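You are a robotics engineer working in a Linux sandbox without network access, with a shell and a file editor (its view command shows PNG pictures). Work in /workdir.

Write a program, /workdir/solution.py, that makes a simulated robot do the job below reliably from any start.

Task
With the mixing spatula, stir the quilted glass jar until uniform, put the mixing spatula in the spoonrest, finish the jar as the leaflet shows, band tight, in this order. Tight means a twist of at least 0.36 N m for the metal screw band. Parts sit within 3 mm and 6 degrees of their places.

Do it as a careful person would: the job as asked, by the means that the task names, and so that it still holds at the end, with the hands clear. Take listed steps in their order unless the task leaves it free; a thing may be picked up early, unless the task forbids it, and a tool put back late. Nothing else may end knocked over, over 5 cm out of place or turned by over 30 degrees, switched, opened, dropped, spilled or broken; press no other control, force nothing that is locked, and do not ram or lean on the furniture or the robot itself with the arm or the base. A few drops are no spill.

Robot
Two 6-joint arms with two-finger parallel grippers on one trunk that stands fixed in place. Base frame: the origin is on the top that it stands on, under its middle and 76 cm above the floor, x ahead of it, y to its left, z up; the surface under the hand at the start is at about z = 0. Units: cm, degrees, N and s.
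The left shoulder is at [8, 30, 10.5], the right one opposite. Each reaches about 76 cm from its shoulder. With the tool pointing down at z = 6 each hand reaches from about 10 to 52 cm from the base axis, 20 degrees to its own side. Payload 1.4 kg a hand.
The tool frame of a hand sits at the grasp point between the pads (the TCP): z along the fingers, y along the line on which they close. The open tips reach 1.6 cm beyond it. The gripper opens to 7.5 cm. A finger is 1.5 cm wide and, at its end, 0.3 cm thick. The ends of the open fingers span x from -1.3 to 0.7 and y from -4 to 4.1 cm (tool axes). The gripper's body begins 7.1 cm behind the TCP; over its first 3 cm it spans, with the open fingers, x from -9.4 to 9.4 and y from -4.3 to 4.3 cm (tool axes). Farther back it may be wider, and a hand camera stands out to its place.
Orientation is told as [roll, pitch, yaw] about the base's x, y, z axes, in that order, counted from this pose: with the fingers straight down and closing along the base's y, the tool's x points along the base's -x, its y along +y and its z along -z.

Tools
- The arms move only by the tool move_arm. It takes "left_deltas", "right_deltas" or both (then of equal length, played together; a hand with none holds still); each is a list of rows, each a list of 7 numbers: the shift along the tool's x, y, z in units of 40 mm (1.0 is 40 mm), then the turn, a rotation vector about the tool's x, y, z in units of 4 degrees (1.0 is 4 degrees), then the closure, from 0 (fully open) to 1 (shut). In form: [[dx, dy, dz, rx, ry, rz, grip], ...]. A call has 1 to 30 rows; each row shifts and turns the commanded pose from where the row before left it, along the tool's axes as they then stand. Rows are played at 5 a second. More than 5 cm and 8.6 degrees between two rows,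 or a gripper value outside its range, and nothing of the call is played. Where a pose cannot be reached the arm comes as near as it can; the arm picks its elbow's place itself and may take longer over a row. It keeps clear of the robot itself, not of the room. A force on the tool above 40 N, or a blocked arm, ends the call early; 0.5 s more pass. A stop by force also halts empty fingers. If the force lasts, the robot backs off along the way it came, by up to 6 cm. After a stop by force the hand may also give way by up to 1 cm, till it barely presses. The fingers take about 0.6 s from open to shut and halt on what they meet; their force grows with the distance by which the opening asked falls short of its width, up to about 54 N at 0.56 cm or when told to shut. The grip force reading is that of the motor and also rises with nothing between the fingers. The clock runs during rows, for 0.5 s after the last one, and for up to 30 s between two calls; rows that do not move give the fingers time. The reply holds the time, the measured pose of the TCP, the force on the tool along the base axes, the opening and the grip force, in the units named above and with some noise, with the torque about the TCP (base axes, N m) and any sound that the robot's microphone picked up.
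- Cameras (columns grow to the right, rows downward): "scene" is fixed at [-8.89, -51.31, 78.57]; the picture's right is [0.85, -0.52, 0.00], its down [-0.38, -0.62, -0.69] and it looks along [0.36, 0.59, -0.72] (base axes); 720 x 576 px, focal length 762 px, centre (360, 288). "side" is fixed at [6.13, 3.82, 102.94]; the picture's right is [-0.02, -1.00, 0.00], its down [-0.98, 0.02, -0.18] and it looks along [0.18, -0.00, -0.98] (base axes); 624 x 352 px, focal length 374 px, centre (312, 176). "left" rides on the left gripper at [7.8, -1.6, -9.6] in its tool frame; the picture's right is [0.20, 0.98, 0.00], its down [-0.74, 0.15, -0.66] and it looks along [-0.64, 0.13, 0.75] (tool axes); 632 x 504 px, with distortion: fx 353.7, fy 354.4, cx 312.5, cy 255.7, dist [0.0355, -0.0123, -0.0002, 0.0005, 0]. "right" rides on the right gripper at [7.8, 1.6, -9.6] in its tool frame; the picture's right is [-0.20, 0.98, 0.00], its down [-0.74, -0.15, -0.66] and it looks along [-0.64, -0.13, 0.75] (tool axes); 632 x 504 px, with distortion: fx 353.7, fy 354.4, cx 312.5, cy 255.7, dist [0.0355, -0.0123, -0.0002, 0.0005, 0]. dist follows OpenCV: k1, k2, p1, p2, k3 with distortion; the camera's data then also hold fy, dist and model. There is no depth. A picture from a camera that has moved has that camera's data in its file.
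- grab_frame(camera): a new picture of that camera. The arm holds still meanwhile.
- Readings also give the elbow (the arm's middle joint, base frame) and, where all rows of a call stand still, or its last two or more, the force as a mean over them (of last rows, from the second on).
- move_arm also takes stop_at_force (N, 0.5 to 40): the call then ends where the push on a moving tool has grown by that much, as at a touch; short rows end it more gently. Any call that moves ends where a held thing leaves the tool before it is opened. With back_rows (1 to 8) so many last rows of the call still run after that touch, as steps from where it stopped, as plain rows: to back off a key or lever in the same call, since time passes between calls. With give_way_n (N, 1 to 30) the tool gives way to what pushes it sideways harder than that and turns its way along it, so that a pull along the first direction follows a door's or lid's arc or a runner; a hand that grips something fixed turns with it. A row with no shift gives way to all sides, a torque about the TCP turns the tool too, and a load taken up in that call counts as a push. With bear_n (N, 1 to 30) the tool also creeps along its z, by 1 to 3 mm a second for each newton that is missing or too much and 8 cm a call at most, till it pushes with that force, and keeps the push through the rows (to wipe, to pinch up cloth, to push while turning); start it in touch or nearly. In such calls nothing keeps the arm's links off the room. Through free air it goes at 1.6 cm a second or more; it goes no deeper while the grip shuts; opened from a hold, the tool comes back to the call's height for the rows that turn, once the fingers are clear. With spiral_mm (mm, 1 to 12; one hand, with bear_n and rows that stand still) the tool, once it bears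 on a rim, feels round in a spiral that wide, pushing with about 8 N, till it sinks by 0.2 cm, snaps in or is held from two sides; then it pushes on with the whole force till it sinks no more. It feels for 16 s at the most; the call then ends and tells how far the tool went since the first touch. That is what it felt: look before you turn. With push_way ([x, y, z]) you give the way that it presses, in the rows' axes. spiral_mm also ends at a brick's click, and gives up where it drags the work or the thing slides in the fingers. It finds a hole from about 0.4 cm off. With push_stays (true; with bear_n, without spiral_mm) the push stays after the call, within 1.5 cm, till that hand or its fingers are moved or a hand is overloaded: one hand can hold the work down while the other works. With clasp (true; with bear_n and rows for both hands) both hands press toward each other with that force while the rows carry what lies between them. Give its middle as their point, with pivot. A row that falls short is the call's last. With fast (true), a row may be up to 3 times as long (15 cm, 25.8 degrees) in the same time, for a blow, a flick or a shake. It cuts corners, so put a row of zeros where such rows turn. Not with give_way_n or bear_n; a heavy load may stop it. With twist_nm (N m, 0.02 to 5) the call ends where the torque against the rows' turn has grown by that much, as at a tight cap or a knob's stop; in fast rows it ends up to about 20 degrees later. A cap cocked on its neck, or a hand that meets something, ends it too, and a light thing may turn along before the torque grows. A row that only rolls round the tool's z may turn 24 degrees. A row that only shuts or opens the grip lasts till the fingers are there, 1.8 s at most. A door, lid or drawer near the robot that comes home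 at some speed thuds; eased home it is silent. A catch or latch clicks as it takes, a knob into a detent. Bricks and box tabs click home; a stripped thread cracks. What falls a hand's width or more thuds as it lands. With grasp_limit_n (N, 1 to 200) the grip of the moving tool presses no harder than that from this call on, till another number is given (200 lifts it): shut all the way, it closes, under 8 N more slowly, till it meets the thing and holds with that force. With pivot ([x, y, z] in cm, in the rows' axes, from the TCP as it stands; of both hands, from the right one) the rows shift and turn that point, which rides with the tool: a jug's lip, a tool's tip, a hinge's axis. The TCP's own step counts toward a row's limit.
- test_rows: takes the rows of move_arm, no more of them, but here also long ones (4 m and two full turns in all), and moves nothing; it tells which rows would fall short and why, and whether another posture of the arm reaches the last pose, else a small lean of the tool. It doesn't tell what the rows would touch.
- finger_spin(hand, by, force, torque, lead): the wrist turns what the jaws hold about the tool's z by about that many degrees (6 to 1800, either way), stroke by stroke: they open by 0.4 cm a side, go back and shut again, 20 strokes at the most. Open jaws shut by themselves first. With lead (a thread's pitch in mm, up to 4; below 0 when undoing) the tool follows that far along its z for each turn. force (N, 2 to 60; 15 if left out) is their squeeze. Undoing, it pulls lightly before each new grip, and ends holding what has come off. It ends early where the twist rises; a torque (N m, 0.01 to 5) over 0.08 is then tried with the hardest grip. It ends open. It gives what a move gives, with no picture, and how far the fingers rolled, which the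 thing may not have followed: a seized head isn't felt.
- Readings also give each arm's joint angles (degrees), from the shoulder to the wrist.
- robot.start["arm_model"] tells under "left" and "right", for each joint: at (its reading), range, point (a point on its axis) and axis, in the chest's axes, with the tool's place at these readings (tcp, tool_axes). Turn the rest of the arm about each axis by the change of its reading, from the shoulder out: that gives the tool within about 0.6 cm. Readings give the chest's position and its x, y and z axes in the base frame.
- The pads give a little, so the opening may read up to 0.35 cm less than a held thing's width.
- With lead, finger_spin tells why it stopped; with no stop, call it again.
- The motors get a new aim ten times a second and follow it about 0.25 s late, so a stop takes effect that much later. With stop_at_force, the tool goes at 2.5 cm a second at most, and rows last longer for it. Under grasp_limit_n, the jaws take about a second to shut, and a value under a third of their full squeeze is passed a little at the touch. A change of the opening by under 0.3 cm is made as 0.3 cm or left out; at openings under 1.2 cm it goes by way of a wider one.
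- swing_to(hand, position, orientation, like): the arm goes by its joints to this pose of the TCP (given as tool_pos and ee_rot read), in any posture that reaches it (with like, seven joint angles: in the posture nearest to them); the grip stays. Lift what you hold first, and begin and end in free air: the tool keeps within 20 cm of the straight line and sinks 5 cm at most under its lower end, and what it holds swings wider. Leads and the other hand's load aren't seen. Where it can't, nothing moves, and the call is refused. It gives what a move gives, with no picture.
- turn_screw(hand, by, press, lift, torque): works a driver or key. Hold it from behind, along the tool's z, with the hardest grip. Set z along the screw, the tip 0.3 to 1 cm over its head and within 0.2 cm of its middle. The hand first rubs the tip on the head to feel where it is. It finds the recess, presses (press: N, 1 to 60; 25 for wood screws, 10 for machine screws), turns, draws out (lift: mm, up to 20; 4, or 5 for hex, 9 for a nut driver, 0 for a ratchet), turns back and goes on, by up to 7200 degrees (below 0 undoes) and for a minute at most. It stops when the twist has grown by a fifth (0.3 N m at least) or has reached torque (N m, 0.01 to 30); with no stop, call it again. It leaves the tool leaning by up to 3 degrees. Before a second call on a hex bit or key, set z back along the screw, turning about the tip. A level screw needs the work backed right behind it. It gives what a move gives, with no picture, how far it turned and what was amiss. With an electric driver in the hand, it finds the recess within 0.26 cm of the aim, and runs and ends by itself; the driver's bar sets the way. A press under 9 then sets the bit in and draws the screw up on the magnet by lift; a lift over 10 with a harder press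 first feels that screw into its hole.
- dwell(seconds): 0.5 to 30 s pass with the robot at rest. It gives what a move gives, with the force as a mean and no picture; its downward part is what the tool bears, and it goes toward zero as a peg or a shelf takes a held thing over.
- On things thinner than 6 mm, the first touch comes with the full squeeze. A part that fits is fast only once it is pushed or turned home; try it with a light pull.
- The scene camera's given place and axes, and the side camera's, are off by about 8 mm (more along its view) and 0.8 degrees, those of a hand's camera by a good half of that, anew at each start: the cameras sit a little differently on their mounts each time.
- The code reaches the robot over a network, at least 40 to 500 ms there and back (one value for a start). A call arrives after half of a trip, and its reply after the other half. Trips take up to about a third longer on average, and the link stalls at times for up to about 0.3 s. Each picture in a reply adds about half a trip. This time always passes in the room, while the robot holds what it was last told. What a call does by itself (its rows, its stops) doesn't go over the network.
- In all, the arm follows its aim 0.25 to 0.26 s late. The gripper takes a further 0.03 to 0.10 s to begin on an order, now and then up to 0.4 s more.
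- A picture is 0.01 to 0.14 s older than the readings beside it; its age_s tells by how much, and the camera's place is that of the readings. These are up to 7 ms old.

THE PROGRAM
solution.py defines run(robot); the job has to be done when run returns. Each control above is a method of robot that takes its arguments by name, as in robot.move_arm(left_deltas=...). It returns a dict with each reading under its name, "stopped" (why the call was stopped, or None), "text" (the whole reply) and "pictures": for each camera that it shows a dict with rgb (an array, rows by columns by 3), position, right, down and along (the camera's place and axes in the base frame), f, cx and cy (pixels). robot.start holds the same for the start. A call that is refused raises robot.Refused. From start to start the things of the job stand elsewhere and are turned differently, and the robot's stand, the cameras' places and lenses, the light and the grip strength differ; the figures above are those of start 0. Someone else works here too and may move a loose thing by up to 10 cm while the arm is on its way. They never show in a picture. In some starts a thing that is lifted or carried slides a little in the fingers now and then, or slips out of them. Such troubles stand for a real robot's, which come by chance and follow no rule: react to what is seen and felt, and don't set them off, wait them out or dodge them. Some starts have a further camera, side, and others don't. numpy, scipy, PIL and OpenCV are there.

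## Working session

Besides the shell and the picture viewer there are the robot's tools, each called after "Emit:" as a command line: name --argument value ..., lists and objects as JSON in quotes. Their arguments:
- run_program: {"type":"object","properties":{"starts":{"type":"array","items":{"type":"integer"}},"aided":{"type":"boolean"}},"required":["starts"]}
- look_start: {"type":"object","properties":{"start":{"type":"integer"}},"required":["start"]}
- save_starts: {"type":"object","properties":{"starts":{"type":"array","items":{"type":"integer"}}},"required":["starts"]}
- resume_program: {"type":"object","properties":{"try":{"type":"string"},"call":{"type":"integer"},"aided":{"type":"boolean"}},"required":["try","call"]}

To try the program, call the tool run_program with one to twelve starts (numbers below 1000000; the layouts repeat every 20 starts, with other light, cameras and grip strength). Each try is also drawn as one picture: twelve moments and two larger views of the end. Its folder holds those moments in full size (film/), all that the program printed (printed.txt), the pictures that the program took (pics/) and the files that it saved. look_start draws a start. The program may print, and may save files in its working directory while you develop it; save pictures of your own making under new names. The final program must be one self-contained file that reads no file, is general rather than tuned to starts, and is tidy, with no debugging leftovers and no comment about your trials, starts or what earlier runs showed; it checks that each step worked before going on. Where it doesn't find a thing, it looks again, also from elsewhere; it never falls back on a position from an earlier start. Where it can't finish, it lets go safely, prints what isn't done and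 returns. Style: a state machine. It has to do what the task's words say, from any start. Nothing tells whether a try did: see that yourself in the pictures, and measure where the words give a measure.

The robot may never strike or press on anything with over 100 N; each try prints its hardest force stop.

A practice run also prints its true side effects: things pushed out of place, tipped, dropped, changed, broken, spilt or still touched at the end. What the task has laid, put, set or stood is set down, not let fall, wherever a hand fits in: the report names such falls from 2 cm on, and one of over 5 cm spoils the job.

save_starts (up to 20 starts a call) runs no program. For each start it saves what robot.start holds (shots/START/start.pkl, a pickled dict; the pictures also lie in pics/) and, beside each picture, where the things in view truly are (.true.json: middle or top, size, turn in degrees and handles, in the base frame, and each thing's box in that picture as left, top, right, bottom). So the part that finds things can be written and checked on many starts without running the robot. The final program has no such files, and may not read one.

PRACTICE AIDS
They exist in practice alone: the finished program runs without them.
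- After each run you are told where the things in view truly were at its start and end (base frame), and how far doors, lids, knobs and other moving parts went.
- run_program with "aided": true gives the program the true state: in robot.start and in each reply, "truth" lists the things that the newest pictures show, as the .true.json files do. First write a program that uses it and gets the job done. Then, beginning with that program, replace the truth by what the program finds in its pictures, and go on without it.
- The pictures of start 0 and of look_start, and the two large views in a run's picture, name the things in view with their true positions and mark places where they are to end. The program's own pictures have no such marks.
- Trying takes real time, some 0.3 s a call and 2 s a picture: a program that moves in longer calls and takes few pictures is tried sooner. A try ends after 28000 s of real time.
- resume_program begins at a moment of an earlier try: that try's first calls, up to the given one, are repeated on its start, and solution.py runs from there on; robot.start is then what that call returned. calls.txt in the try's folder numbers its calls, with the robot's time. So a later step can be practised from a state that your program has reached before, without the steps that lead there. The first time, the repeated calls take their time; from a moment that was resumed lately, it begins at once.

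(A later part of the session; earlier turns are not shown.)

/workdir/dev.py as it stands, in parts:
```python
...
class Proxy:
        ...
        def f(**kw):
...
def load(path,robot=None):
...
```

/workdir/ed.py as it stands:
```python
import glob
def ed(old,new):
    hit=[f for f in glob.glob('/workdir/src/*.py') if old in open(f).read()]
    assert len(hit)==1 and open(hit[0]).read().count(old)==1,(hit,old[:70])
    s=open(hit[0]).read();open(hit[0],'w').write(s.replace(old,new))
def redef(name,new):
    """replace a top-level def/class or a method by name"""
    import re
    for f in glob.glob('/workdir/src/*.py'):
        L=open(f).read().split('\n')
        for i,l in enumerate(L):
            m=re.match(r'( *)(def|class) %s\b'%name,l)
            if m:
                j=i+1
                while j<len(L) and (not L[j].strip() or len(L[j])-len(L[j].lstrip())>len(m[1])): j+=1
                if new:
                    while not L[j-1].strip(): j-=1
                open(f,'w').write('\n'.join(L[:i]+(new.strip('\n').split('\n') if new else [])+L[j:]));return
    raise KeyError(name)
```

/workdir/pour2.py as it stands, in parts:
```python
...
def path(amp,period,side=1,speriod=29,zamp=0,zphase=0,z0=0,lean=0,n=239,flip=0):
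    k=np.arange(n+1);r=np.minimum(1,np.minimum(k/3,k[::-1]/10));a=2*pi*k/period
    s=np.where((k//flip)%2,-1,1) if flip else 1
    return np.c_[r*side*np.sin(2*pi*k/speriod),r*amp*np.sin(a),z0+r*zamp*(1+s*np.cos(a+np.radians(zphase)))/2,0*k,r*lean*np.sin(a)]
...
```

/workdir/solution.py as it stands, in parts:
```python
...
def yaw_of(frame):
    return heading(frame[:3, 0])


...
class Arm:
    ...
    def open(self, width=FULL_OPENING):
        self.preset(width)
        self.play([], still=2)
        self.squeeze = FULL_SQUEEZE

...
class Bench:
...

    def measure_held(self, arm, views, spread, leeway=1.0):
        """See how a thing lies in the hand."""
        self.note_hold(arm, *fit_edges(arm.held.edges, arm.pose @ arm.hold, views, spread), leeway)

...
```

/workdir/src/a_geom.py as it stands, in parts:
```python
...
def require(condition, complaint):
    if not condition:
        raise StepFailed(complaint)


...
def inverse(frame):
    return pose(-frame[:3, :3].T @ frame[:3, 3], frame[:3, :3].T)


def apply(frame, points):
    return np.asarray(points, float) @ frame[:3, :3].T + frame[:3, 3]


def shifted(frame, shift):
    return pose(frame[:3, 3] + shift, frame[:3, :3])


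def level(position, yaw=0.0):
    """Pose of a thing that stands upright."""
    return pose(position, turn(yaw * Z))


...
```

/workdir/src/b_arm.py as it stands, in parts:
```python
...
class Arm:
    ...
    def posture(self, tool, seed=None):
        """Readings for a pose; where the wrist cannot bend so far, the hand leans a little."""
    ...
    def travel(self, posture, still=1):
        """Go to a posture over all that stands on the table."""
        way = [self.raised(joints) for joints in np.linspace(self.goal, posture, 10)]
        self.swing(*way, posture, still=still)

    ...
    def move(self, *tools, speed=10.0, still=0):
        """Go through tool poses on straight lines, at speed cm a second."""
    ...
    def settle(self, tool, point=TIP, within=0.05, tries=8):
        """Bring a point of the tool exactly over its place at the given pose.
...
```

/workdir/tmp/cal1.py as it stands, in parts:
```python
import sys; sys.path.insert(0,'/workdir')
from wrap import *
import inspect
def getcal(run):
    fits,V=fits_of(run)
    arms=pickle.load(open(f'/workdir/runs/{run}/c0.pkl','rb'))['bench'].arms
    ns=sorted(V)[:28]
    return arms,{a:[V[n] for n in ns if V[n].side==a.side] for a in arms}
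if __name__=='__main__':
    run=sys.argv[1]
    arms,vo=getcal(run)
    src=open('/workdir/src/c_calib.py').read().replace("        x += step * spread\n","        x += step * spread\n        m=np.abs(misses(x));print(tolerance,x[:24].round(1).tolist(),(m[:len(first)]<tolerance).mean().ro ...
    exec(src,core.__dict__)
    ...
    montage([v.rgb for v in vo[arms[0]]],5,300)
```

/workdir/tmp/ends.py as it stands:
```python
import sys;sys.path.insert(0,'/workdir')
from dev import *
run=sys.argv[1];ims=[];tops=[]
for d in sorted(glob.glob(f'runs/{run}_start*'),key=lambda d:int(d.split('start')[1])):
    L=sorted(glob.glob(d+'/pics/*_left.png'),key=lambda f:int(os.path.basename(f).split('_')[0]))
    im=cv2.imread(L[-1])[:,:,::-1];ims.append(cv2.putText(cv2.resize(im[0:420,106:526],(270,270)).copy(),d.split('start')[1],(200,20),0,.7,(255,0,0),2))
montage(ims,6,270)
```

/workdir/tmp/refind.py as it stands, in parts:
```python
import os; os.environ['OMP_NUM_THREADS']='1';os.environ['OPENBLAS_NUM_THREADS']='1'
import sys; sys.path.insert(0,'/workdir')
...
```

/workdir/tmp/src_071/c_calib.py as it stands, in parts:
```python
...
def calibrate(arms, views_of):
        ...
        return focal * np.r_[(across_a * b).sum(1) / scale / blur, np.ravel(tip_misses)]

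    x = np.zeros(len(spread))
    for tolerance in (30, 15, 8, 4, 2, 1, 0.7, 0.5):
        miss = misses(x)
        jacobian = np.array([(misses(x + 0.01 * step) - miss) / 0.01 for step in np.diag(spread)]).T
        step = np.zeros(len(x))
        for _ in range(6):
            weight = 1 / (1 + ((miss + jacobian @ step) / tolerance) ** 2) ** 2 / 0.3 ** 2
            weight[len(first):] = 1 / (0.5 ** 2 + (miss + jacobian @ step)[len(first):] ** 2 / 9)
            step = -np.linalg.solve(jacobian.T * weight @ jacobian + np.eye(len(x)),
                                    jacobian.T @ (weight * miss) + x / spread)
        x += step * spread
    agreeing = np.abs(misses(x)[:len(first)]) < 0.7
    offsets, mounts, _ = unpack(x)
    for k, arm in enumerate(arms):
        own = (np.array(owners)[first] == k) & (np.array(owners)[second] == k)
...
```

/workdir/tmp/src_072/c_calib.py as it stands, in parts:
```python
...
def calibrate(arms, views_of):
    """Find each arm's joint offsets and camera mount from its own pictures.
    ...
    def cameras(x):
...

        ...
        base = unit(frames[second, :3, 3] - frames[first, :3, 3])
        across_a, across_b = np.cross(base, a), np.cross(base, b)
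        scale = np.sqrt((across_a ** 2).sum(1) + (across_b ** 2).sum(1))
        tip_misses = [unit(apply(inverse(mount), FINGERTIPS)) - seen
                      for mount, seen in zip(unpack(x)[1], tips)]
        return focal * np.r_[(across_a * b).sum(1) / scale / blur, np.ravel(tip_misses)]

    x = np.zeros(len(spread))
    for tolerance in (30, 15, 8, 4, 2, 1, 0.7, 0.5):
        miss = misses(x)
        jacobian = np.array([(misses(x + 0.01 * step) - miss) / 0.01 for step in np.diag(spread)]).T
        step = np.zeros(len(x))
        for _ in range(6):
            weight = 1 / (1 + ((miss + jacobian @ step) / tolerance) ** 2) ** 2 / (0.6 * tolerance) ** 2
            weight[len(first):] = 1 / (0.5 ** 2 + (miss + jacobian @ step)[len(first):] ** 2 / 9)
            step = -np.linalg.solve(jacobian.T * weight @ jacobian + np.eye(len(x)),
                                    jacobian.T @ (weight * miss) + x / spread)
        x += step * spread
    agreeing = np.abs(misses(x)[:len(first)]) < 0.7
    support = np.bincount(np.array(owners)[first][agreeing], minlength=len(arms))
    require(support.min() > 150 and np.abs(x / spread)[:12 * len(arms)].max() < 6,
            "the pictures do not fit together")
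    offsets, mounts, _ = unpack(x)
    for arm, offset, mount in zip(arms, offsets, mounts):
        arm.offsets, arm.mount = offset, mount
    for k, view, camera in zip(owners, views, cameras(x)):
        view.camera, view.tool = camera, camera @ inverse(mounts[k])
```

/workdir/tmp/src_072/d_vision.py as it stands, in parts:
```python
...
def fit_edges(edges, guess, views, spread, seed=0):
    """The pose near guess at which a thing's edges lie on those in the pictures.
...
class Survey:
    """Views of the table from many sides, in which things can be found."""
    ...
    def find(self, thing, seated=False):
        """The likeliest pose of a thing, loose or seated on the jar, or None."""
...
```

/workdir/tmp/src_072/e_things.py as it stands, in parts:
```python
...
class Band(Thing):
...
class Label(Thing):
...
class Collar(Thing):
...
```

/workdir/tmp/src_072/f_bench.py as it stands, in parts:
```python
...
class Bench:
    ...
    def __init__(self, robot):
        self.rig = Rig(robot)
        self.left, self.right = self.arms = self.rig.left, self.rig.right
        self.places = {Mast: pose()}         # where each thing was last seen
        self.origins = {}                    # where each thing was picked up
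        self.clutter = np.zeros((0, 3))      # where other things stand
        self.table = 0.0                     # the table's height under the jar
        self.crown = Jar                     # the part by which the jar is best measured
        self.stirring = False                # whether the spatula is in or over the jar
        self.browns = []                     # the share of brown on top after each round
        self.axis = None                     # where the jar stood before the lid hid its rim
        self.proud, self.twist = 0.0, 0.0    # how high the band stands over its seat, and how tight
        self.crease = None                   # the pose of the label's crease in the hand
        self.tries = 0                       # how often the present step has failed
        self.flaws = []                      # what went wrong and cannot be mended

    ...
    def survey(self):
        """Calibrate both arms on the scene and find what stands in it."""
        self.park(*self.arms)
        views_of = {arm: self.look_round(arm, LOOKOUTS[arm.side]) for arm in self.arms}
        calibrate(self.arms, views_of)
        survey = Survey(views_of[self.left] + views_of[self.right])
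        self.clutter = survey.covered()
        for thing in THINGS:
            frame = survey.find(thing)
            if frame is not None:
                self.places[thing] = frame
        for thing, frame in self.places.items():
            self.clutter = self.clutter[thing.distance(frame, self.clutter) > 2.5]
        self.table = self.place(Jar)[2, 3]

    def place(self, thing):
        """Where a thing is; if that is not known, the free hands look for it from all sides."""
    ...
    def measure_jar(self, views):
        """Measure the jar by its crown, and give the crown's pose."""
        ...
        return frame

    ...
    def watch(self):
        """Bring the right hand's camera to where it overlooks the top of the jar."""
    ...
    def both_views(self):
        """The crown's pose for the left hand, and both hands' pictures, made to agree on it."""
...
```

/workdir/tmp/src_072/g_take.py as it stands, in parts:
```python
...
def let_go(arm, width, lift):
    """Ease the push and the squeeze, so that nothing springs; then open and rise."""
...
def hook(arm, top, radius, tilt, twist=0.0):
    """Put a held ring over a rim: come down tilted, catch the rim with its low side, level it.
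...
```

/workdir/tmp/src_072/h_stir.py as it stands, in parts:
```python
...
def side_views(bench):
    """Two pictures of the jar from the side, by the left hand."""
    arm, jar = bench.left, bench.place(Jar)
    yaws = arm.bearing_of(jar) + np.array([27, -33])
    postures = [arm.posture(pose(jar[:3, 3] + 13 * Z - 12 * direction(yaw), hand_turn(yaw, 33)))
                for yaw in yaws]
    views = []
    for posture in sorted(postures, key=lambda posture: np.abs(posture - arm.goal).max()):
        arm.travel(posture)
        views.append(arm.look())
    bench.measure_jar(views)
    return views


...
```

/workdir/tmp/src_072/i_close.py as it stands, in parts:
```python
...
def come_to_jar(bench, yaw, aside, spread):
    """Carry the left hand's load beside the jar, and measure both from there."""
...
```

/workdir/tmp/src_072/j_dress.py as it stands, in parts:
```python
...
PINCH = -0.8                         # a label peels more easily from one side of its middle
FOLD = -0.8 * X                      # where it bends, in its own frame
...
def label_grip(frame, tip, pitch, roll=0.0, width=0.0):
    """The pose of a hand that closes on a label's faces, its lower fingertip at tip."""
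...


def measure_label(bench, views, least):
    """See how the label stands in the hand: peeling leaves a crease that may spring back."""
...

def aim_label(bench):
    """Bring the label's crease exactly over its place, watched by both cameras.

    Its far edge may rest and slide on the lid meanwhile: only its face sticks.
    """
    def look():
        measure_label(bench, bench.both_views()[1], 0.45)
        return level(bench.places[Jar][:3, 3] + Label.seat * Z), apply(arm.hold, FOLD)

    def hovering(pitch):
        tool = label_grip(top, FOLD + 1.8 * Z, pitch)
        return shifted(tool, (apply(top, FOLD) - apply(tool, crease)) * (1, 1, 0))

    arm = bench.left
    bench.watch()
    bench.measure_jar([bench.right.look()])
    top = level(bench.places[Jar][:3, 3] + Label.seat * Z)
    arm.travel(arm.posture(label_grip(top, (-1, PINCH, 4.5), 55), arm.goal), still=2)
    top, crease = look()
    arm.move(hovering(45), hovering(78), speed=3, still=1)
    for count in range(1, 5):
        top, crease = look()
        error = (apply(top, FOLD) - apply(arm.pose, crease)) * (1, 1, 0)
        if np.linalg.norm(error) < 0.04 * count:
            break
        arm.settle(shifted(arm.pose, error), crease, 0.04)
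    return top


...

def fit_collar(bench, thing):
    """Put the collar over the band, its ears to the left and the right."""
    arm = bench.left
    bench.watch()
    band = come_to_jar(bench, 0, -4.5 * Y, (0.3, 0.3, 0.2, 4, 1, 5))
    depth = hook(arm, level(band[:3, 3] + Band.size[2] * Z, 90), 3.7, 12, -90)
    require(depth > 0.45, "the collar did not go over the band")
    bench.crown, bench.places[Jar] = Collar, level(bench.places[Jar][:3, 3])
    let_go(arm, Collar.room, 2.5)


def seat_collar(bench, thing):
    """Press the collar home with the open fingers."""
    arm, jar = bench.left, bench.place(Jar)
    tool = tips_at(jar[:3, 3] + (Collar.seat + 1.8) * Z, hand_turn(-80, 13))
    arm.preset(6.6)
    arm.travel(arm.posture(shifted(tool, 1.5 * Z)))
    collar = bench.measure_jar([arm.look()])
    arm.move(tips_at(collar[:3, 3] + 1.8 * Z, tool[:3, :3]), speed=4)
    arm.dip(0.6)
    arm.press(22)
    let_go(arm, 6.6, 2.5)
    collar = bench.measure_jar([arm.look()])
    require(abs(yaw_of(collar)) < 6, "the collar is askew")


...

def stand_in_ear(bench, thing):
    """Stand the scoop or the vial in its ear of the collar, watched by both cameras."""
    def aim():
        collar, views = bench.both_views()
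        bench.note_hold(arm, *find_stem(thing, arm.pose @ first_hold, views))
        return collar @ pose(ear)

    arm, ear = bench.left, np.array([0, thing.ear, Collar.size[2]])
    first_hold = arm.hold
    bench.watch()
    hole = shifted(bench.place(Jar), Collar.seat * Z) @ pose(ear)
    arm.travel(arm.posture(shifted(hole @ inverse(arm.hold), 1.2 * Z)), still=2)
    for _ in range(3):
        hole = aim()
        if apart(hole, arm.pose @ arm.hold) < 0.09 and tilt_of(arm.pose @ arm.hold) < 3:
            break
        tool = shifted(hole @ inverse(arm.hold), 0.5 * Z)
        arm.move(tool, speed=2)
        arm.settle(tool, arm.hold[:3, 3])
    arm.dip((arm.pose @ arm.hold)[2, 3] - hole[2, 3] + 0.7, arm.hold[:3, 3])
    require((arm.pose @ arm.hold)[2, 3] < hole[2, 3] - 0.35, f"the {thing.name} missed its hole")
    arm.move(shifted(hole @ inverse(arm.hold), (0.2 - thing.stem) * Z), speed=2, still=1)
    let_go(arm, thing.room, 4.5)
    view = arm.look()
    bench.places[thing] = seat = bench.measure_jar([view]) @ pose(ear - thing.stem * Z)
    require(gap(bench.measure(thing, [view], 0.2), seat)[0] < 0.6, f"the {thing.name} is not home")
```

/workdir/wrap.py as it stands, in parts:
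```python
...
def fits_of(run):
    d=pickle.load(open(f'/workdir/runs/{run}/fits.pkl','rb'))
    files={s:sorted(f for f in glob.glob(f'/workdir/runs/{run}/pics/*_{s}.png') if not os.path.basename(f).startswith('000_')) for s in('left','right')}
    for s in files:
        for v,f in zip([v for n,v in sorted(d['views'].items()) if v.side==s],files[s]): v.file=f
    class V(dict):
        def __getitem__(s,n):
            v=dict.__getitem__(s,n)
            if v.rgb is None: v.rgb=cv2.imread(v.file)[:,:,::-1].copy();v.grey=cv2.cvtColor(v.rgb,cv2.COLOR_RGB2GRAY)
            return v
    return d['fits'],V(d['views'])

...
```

```bash
cd /workdir && cp -r src tmp/src_074 && python tmp/ends.py 074 && python - <<'P'
import sys; sys.path.insert(0,'/workdir')
from wrap import *
for r in sorted(glob.glob('runs/06[5-9]_start*/fits.pkl')+glob.glob('runs/07[12]_start*/fits.pkl')):
    fs=[f for f in pickle.load(open(r,'rb'))['fits'] if f['name']=='collar' and f['by']!='find']
    k=[i for i,f in enumerate(fs) if f['by']=='measure_held']
    if not k or len(fs)<k[-1]+5: continue
    print(r[5:-9].replace('_start','_'),' '.join('%+.1f/%+d'%(yaw_of(f['F']),f['truth']['yaw']+90) for f in fs[k[-1]-1:k[-1]+5]))
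P
```

```text
069_14 +0.6/+0 +0.7/+0 +0.5/+0 +0.3/+0 +0.8/+0 +1.1/+0
069_16 +0.6/+0 +1.0/-1 -1.2/-2 -1.3/-2 -1.2/-2 -0.9/-2
069_26 +1.8/+0 +1.9/+0 +0.2/-2 -0.2/-2 +0.3/-2 +0.4/-2
069_5 +1.4/+0 -1.3/-3 -0.0/-2 -0.1/-2 -0.1/-2 +0.0/-2
069_75 +0.7/+0 -0.8/-1 -0.0/-1 -0.1/-1 -0.1/-1 +0.7/-1
069_81 -0.3/-1 -0.7/-1 +0.5/+0 +0.5/+0 +0.7/+0 +0.9/+0
071_7 +0.3/+0 +0.3/+0 +0.4/+0 +0.4/+0 -2.7/+0 +1.0/+0
072_12 +3.9/+0 +0.6/-3 +0.6/-3 +0.8/-3 +1.3/-3 +0.6/-3
```

View /workdir/tmp/a.png

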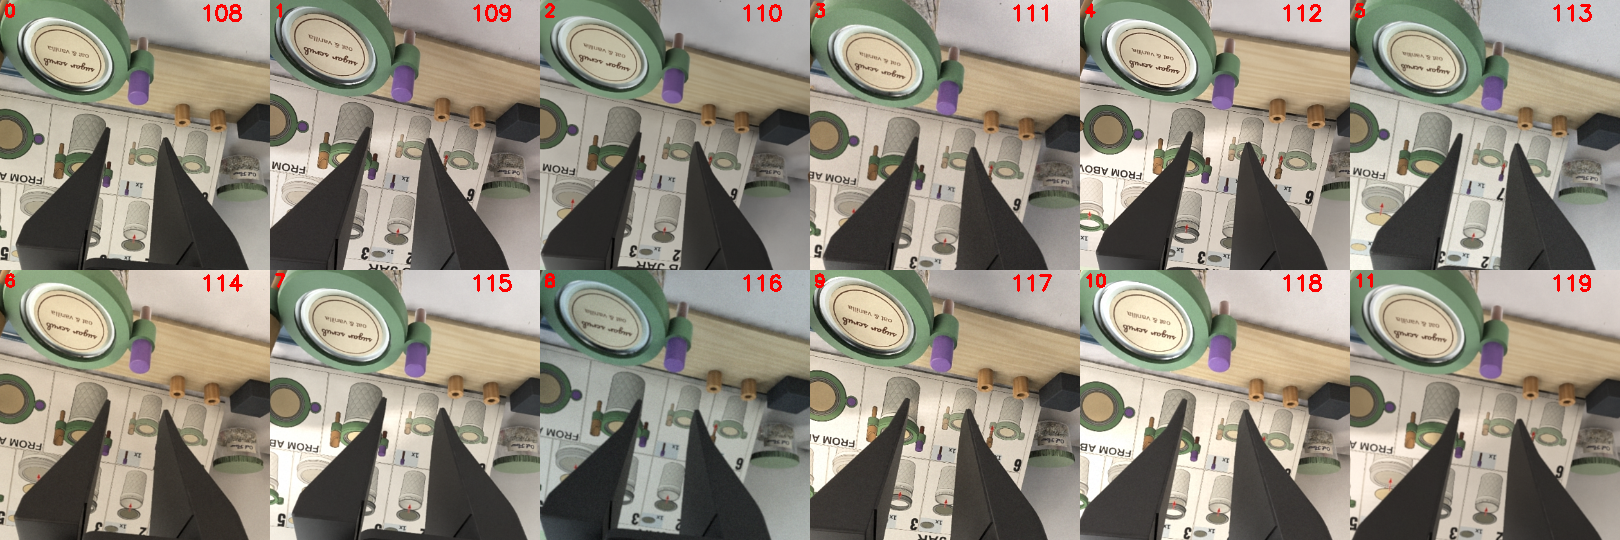

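```bash
cd /workdir && cat > tmp/cal4.py <<'P'
import os; os.environ['OMP_NUM_THREADS']='1';os.environ['OPENBLAS_NUM_THREADS']='1'
import sys; sys.path.insert(0,'/workdir');sys.path.insert(0,'/workdir/tmp')
from cal1 import *
cv2.setNumThreads(1)
new=open('/workdir/src/c_calib.py').read()
old=new.replace('** 2 / (0.6 * tolerance) ** 2','** 2 / 0.3 ** 2').replace('.max() < 6','.max() < 600')
def one(run):
    fits,V=fits_of(run);arms=pickle.load(open(f'/workdir/runs/{run}/c0.pkl','rb'))['bench'].arms
    vo={a:[V[n] for n in sorted(V)[:28] if V[n].side==a.side] for a in arms};vs=vo[arms[0]]+vo[arms[1]]
    T={f['name']:f['truth'] for f in fits if f['by']=='find' and max(f['views'])<63};memo={};out=run
    for src in (old,new,new.replace('0.7, 0.5)','0.7, 0.5, 0.5, 0.5, 0.5)')):
        exec(src,core.__dict__);mr=core.matched_rays
        core.matched_rays=lambda v:memo['m'] if 'm' in memo else memo.setdefault('m',mr(v))
        core.calibrate(arms,vo);S=Survey(vs);P=[];Q=[]
        for th in (Jar,Lid,Band,Label):
            F=S.find(th);t=T.get(th.name)
            if F is not None and t: P.append(F[:2,3]);Q.append(t.get('centre',t.get('top'))[:2])
        if len(P)<3: out+=' | fail';continue
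        p,t=P-np.mean(P,0),Q-np.mean(Q,0);ang=np.degrees(np.arctan2((t[:,0]*p[:,1]-t[:,1]*p[:,0]).sum(),(p*t).sum()))
        out+=' | %+.1f j1 %+.1f %+.1f'%(ang,arms[0].offsets[0],arms[1].offsets[0])
    return out
if __name__=='__main__':
    import multiprocessing as mp
    runs=[os.path.basename(r) for p in sys.argv[1:] for r in sorted(glob.glob('/workdir/runs/'+p))]
    with mp.Pool(2) as p:
        for l in p.imap(one,runs): print(l,flush=True)
P
head -11 runs/072_start12/log.txt | cut -c1-100; timeout 560 python tmp/cal4.py '072_start*' '069_start[258]*' '071_start1?'
```

```text
== survey the table call 0 t 0 03:03:14
   find jar [30.09  6.9  -0.27] 0 T [31.1, 5.1, 5.1] -90.0
   find lid [19.73 15.46  2.33] 0 T [21.3, 14.4, 2.1] -111.0
   find band [26.15 26.38  0.01] 0 T [28.5, 24.9, 0.8] -60.0
   find label [40.63 32.85  3.84] 0 T [43.4, 30.4, 3.9] -90.0
   find collar [40.6  14.58  0.8 ] 3 T [42.2, 12.1, 1.7] -90.0
   find scoop [44.29 26.67  0.66] 0 T [46.6, 24.0, 4.5] -90.0
   find vial [44.61 21.21  0.71] 0 T [46.6, 18.5, 3.6] -90.0
   find spatula [ 16.08 -14.13   0.37] 16 T [15.8, -14.9, 0.3] 12.0
   find spoonrest [41.69 -4.86 -0.33] 93 T [42.0, -7.5, 0.4] -90.0
   find board [40.94 22.01 -0.27] 3 T [43.0, 19.5, 2.0] -90.0
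072_start12 | +3.7 j1 -3.6 +3.6 | +3.9 j1 -3.6 +3.6 | +3.9 j1 -3.6 +3.6
072_start4 | -1.0 j1 +0.8 -1.2 | -1.0 j1 +0.7 -1.2 | -1.0 j1 +0.7 -1.2
072_start6 | +2.0 j1 -2.1 +2.0 | +2.0 j1 -2.1 +2.1 | +2.0 j1 -2.1 +2.1
072_start8 | -0.3 j1 +0.6 +0.0 | -0.4 j1 +0.7 +0.0 | -0.4 j1 +0.7 +0.0
069_start2 | -0.2 j1 -0.6 -0.3 | -0.2 j1 -0.6 -0.3 | -0.2 j1 -0.6 -0.3
069_start26 | +1.9 j1 -2.1 +2.0 | +2.0 j1 -2.1 +2.1 | +2.0 j1 -2.1 +2.1
069_start5 | +1.6 j1 -2.0 +0.8 | +1.6 j1 -1.9 +0.8 | +1.6 j1 -1.9 +0.8
069_start57 | +0.1 j1 -0.5 -0.1 | +0.1 j1 -0.5 -0.1 | +0.1 j1 -0.5 -0.1
069_start81 | +0.6 j1 -0.8 +0.3 | +0.7 j1 -0.8 +0.3 | +0.7 j1 -0.8 +0.3
071_start10 | -0.7 j1 -0.2 -0.5 | -0.7 j1 -0.1 -0.7 | -0.7 j1 -0.1 -0.7
071_start11 | +1.6 j1 -1.2 +1.4 | +1.7 j1 -1.1 +1.4 | +1.7 j1 -1.1 +1.4
071_start13 | -2.2 j1 +2.0 -2.8 | -2.2 j1 +2.1 -2.9 | -2.2 j1 +2.1 -2.9
071_start15 | +0.8 j1 -1.8 +1.3 | +0.8 j1 -1.7 +1.1 | +0.8 j1 -1.7 +1.1
```

```bash
cd /workdir && python - <<'P'
from ed import *
ed("""        self.table = 0.0                     # the table's height under the jar
""","""        self.table = 0.0                     # the table's height under the jar
        self.ahead = 0.0                     # the heading that the shoulders read as straight ahead
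""")
ed("""        calibrate(self.arms, views_of)
""","""        calibrate(self.arms, views_of)
        self.ahead = np.mean([arm.offsets[0] * arm.chain.axes[0, 2] for arm in self.arms])
""")
redef('aim_label','''
def aim_label(bench):
    """Bring the label's crease exactly over its place, watched by both cameras.

    Its far edge may rest and slide on the lid meanwhile: only its face sticks.
    """
    def look():
        measure_label(bench, bench.both_views()[1], 0.45)
        return label_seat(bench), apply(arm.hold, FOLD)

    def hovering(pitch):
        tool = label_grip(top, FOLD + 1.8 * Z, pitch)
        return shifted(tool, (apply(top, FOLD) - apply(tool, crease)) * (1, 1, 0))

    arm = bench.left
    bench.watch()
    bench.measure_jar([bench.right.look()])
    arm.travel(arm.posture(label_grip(label_seat(bench), (-1, PINCH, 4.5), 55), arm.goal), still=2)
    top, crease = look()
    arm.move(hovering(45), hovering(78), speed=3, still=1)
    for count in range(1, 5):
        top, crease = look()
        error = (apply(top, FOLD) - apply(arm.pose, crease)) * (1, 1, 0)
        if np.linalg.norm(error) < 0.04 * count:
            break
        arm.settle(shifted(arm.pose, error), crease, 0.04)
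    return top
''')
ed("""def aim_label(bench):
""","""def label_seat(bench):
    return level(bench.place(Jar)[:3, 3] + Label.seat * Z, bench.ahead)


def aim_label(bench):
""")
ed("""    arm, jar = bench.left, bench.place(Jar)
    top = level(jar[:3, 3] + Label.seat * Z)
""","""    arm, top = bench.left, label_seat(bench)
""")
redef('fit_collar','''
def fit_collar(bench, thing):
    """Put the collar over the band, its ears to the left and the right."""
    arm = bench.left
    bench.watch()
    band = come_to_jar(bench, bench.ahead, -4.5 * Y, (0.3, 0.3, 0.2, 4, 1, 5))
    depth = hook(arm, level(band[:3, 3] + Band.size[2] * Z, bench.ahead + 90), 3.7, 12, -90)
    require(depth > 0.45, "the collar did not go over the band")
    bench.crown, bench.places[Jar] = Collar, level(bench.places[Jar][:3, 3], bench.ahead)
    let_go(arm, Collar.room, 2.5)
''')
ed("""    require(abs(yaw_of(collar)) < 6, "the collar is askew")
""","""    require(collar[2, 3] < bench.table + Collar.seat + 0.6, "the collar is not down")
""")
ed("""def stand_in_ear(bench, thing):
""","""def square_collar(bench):
    \"\"\"The collar turns freely: lead it square by the pin that the left hand holds in its ear.\"\"\"
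    arm = bench.left
    for _ in range(4):
        guess = shifted(bench.places[Jar], Collar.seat * Z)
        collar, share = fit_edges(Collar.edges, guess, [bench.right.look()], (0.3, 0.3, 0.15, 0, 0, 4))
        back = level(0, bench.ahead - yaw_of(collar))
        if share < Collar.least or abs(yaw_of(back)) < 1.5:
            break
        arm.move(collar @ back @ inverse(collar) @ arm.target, speed=2, still=1)
        bench.places[Jar] = bench.places[Jar] @ level(0, bench.ahead - yaw_of(guess))


def stand_in_ear(bench, thing):
""")
ed("""    let_go(arm, thing.room, 4.5)
""","""    square_collar(bench)
    let_go(arm, thing.room, 4.5)
""")
P
python - <<'P'
import sys; sys.path.insert(0,'/workdir')
from wrap import *
for r in sorted(glob.glob('runs/06[5-9]_start*/log.txt')+glob.glob('runs/07[12]_start*/log.txt')):
    d=os.path.dirname(r)
    if '== take the scoop' not in open(r).read(): continue
    fs=[f for f in pickle.load(open(d+'/fits.pkl','rb'))['fits'] if f['name']=='collar' and f['by']!='find']
    k=max(i for i,f in enumerate(fs) if f['by']=='measure_held')
    c=max(glob.glob(d+'/c[0-9]*.pkl'),key=lambda f:int(os.path.basename(f)[1:-4]));b=pickle.load(open(c,'rb'))['bench']
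    print(d[5:],' '.join('%+.2f'%(f['F'][2,3]-b.table-Collar.seat) for f in fs[k+1:k+5]))
P
```

```text
069_start14 +0.14 +0.13 +0.11 +0.21
069_start16 +0.16 +0.19 +0.19 +0.26
069_start26 +0.13 +0.20 +0.02 +0.21
069_start5 -0.07 -0.02 -0.11 +0.05
069_start75 -0.15 -0.14 -0.23 -0.10
069_start81 +0.08 +0.11 +0.05 +0.17
071_start7 +0.12 +0.14 -0.07 +0.16
072_start12 +0.08 +0.08 +0.08 +0.21
```

```bash
cd /workdir; ls; cmp solution.py tmp/sol_074.py && echo same; diff -ru tmp/src_074 src | head -200; cat build.sh
```

```text
__pycache__
build.sh
design.py
dev.py
dry.py
dry2.py
ed.py
fit2.py
fitkin.py
hands.py
kin.py
lab.py
lab2.py
lablab.py
last.sh
lg.sh
meas.py
mix2.py
mixlab.py
mont.py
peel.py
pics
pl.sh
pour.py
pour2.py
pour3.py
runs
sfm.py
shots
solution.py
src
start0
stirlab.py
t.py
t_calib.py
tfind.py
tips.py
tmp
truth.py
wrap.py
same
diff -ru tmp/src_074/f_bench.py src/f_bench.py
--- tmp/src_074/f_bench.py	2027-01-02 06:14:56.763995802 +0000
+++ src/f_bench.py	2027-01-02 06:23:42.826560038 +0000
@@ -24,6 +24,7 @@
         self.origins = {}                    # where each thing was picked up
         self.clutter = np.zeros((0, 3))      # where other things stand
         self.table = 0.0                     # the table's height under the jar
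+        self.ahead = 0.0                     # the heading that the shoulders read as straight ahead
         self.crown = Jar                     # the part by which the jar is best measured
         self.stirring = False                # whether the spatula is in or over the jar
         self.browns = []                     # the share of brown on top after each round
@@ -55,6 +56,7 @@
         self.park(*self.arms)
         views_of = {arm: self.look_round(arm, LOOKOUTS[arm.side]) for arm in self.arms}
         calibrate(self.arms, views_of)
+        self.ahead = np.mean([arm.offsets[0] * arm.chain.axes[0, 2] for arm in self.arms])
         survey = Survey(views_of[self.left] + views_of[self.right])
         self.clutter = survey.covered()
         for thing in THINGS:
diff -ru tmp/src_074/j_dress.py src/j_dress.py
--- tmp/src_074/j_dress.py	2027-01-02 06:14:56.764107102 +0000
+++ src/j_dress.py	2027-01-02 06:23:42.830984759 +0000
@@ -72,6 +72,10 @@
     measure_label(bench, [left.look()], 0.55)
 
 
+def label_seat(bench):
+    return level(bench.place(Jar)[:3, 3] + Label.seat * Z, bench.ahead)
+
+
 def aim_label(bench):
     """Bring the label's crease exactly over its place, watched by both cameras.
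 
@@ -79,7 +83,7 @@
     """
     def look():
         measure_label(bench, bench.both_views()[1], 0.45)
-        return level(bench.places[Jar][:3, 3] + Label.seat * Z), apply(arm.hold, FOLD)
+        return label_seat(bench), apply(arm.hold, FOLD)
 
     def hovering(pitch):
         tool = label_grip(top, FOLD + 1.8 * Z, pitch)
@@ -88,8 +92,7 @@
     arm = bench.left
     bench.watch()
     bench.measure_jar([bench.right.look()])
-    top = level(bench.places[Jar][:3, 3] + Label.seat * Z)
-    arm.travel(arm.posture(label_grip(top, (-1, PINCH, 4.5), 55), arm.goal), still=2)
+    arm.travel(arm.posture(label_grip(label_seat(bench), (-1, PINCH, 4.5), 55), arm.goal), still=2)
     top, crease = look()
     arm.move(hovering(45), hovering(78), speed=3, still=1)
     for count in range(1, 5):
@@ -116,8 +119,7 @@
 
 def smooth_label(bench, thing):
     """Dab the label down, and see that it lies in the middle of the lid."""
-    arm, jar = bench.left, bench.place(Jar)
-    top = level(jar[:3, 3] + Label.seat * Z)
+    arm, top = bench.left, label_seat(bench)
     arm.preset(0)
     for x, y in ((0.8, -0.8), (0.8, 0.8), (-1.5, 0.7), (-1.5, -0.7)):
         arm.move(label_grip(top, (x, y, 1.2), 80), label_grip(top, (x, y, 0.3), 80), speed=4)
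@@ -139,10 +141,10 @@
     """Put the collar over the band, its ears to the left and the right."""
     arm = bench.left
     bench.watch()
-    band = come_to_jar(bench, 0, -4.5 * Y, (0.3, 0.3, 0.2, 4, 1, 5))
-    depth = hook(arm, level(band[:3, 3] + Band.size[2] * Z, 90), 3.7, 12, -90)
+    band = come_to_jar(bench, bench.ahead, -4.5 * Y, (0.3, 0.3, 0.2, 4, 1, 5))
+    depth = hook(arm, level(band[:3, 3] + Band.size[2] * Z, bench.ahead + 90), 3.7, 12, -90)
     require(depth > 0.45, "the collar did not go over the band")
-    bench.crown, bench.places[Jar] = Collar, level(bench.places[Jar][:3, 3])
+    bench.crown, bench.places[Jar] = Collar, level(bench.places[Jar][:3, 3], bench.ahead)
     let_go(arm, Collar.room, 2.5)
 
 
@@ -158,7 +160,7 @@
     arm.press(22)
     let_go(arm, 6.6, 2.5)
     collar = bench.measure_jar([arm.look()])
-    require(abs(yaw_of(collar)) < 6, "the collar is askew")
+    require(collar[2, 3] < bench.table + Collar.seat + 0.6, "the collar is not down")
 
 
 def find_stem(thing, guess, views):
@@ -174,6 +176,19 @@
     return max(map(fit, (-0.9, -0.45, 0, 0.45)), key=lambda found: found[1])
 
 
+def square_collar(bench):
+    """The collar turns freely: lead it square by the pin that the left hand holds in its ear."""
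+    arm = bench.left
+    for _ in range(4):
+        guess = shifted(bench.places[Jar], Collar.seat * Z)
+        collar, share = fit_edges(Collar.edges, guess, [bench.right.look()], (0.3, 0.3, 0.15, 0, 0, 4))
+        back = level(0, bench.ahead - yaw_of(collar))
+        if share < Collar.least or abs(yaw_of(back)) < 1.5:
+            break
+        arm.move(collar @ back @ inverse(collar) @ arm.target, speed=2, still=1)
+        bench.places[Jar] = bench.places[Jar] @ level(0, bench.ahead - yaw_of(guess))
+
+
 def stand_in_ear(bench, thing):
     """Stand the scoop or the vial in its ear of the collar, watched by both cameras."""
     def aim():
@@ -196,6 +211,7 @@
     arm.dip((arm.pose @ arm.hold)[2, 3] - hole[2, 3] + 0.7, arm.hold[:3, 3])
     require((arm.pose @ arm.hold)[2, 3] < hole[2, 3] - 0.35, f"the {thing.name} missed its hole")
     arm.move(shifted(hole @ inverse(arm.hold), (0.2 - thing.stem) * Z), speed=2, still=1)
+    square_collar(bench)
     let_go(arm, thing.room, 4.5)
     view = arm.look()
     bench.places[thing] = seat = bench.measure_jar([view]) @ pose(ear - thing.stem * Z)
#!/bin/bash
python - <<'P'
import glob
s='\n\n\n'.join(open(f).read().strip('\n') for f in sorted(glob.glob('/workdir/src/*.py')))+'\n'
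compile(s,'s','exec');open('/workdir/solution.py','w').write(s);print(s.count('\n'),'lines')
P
```

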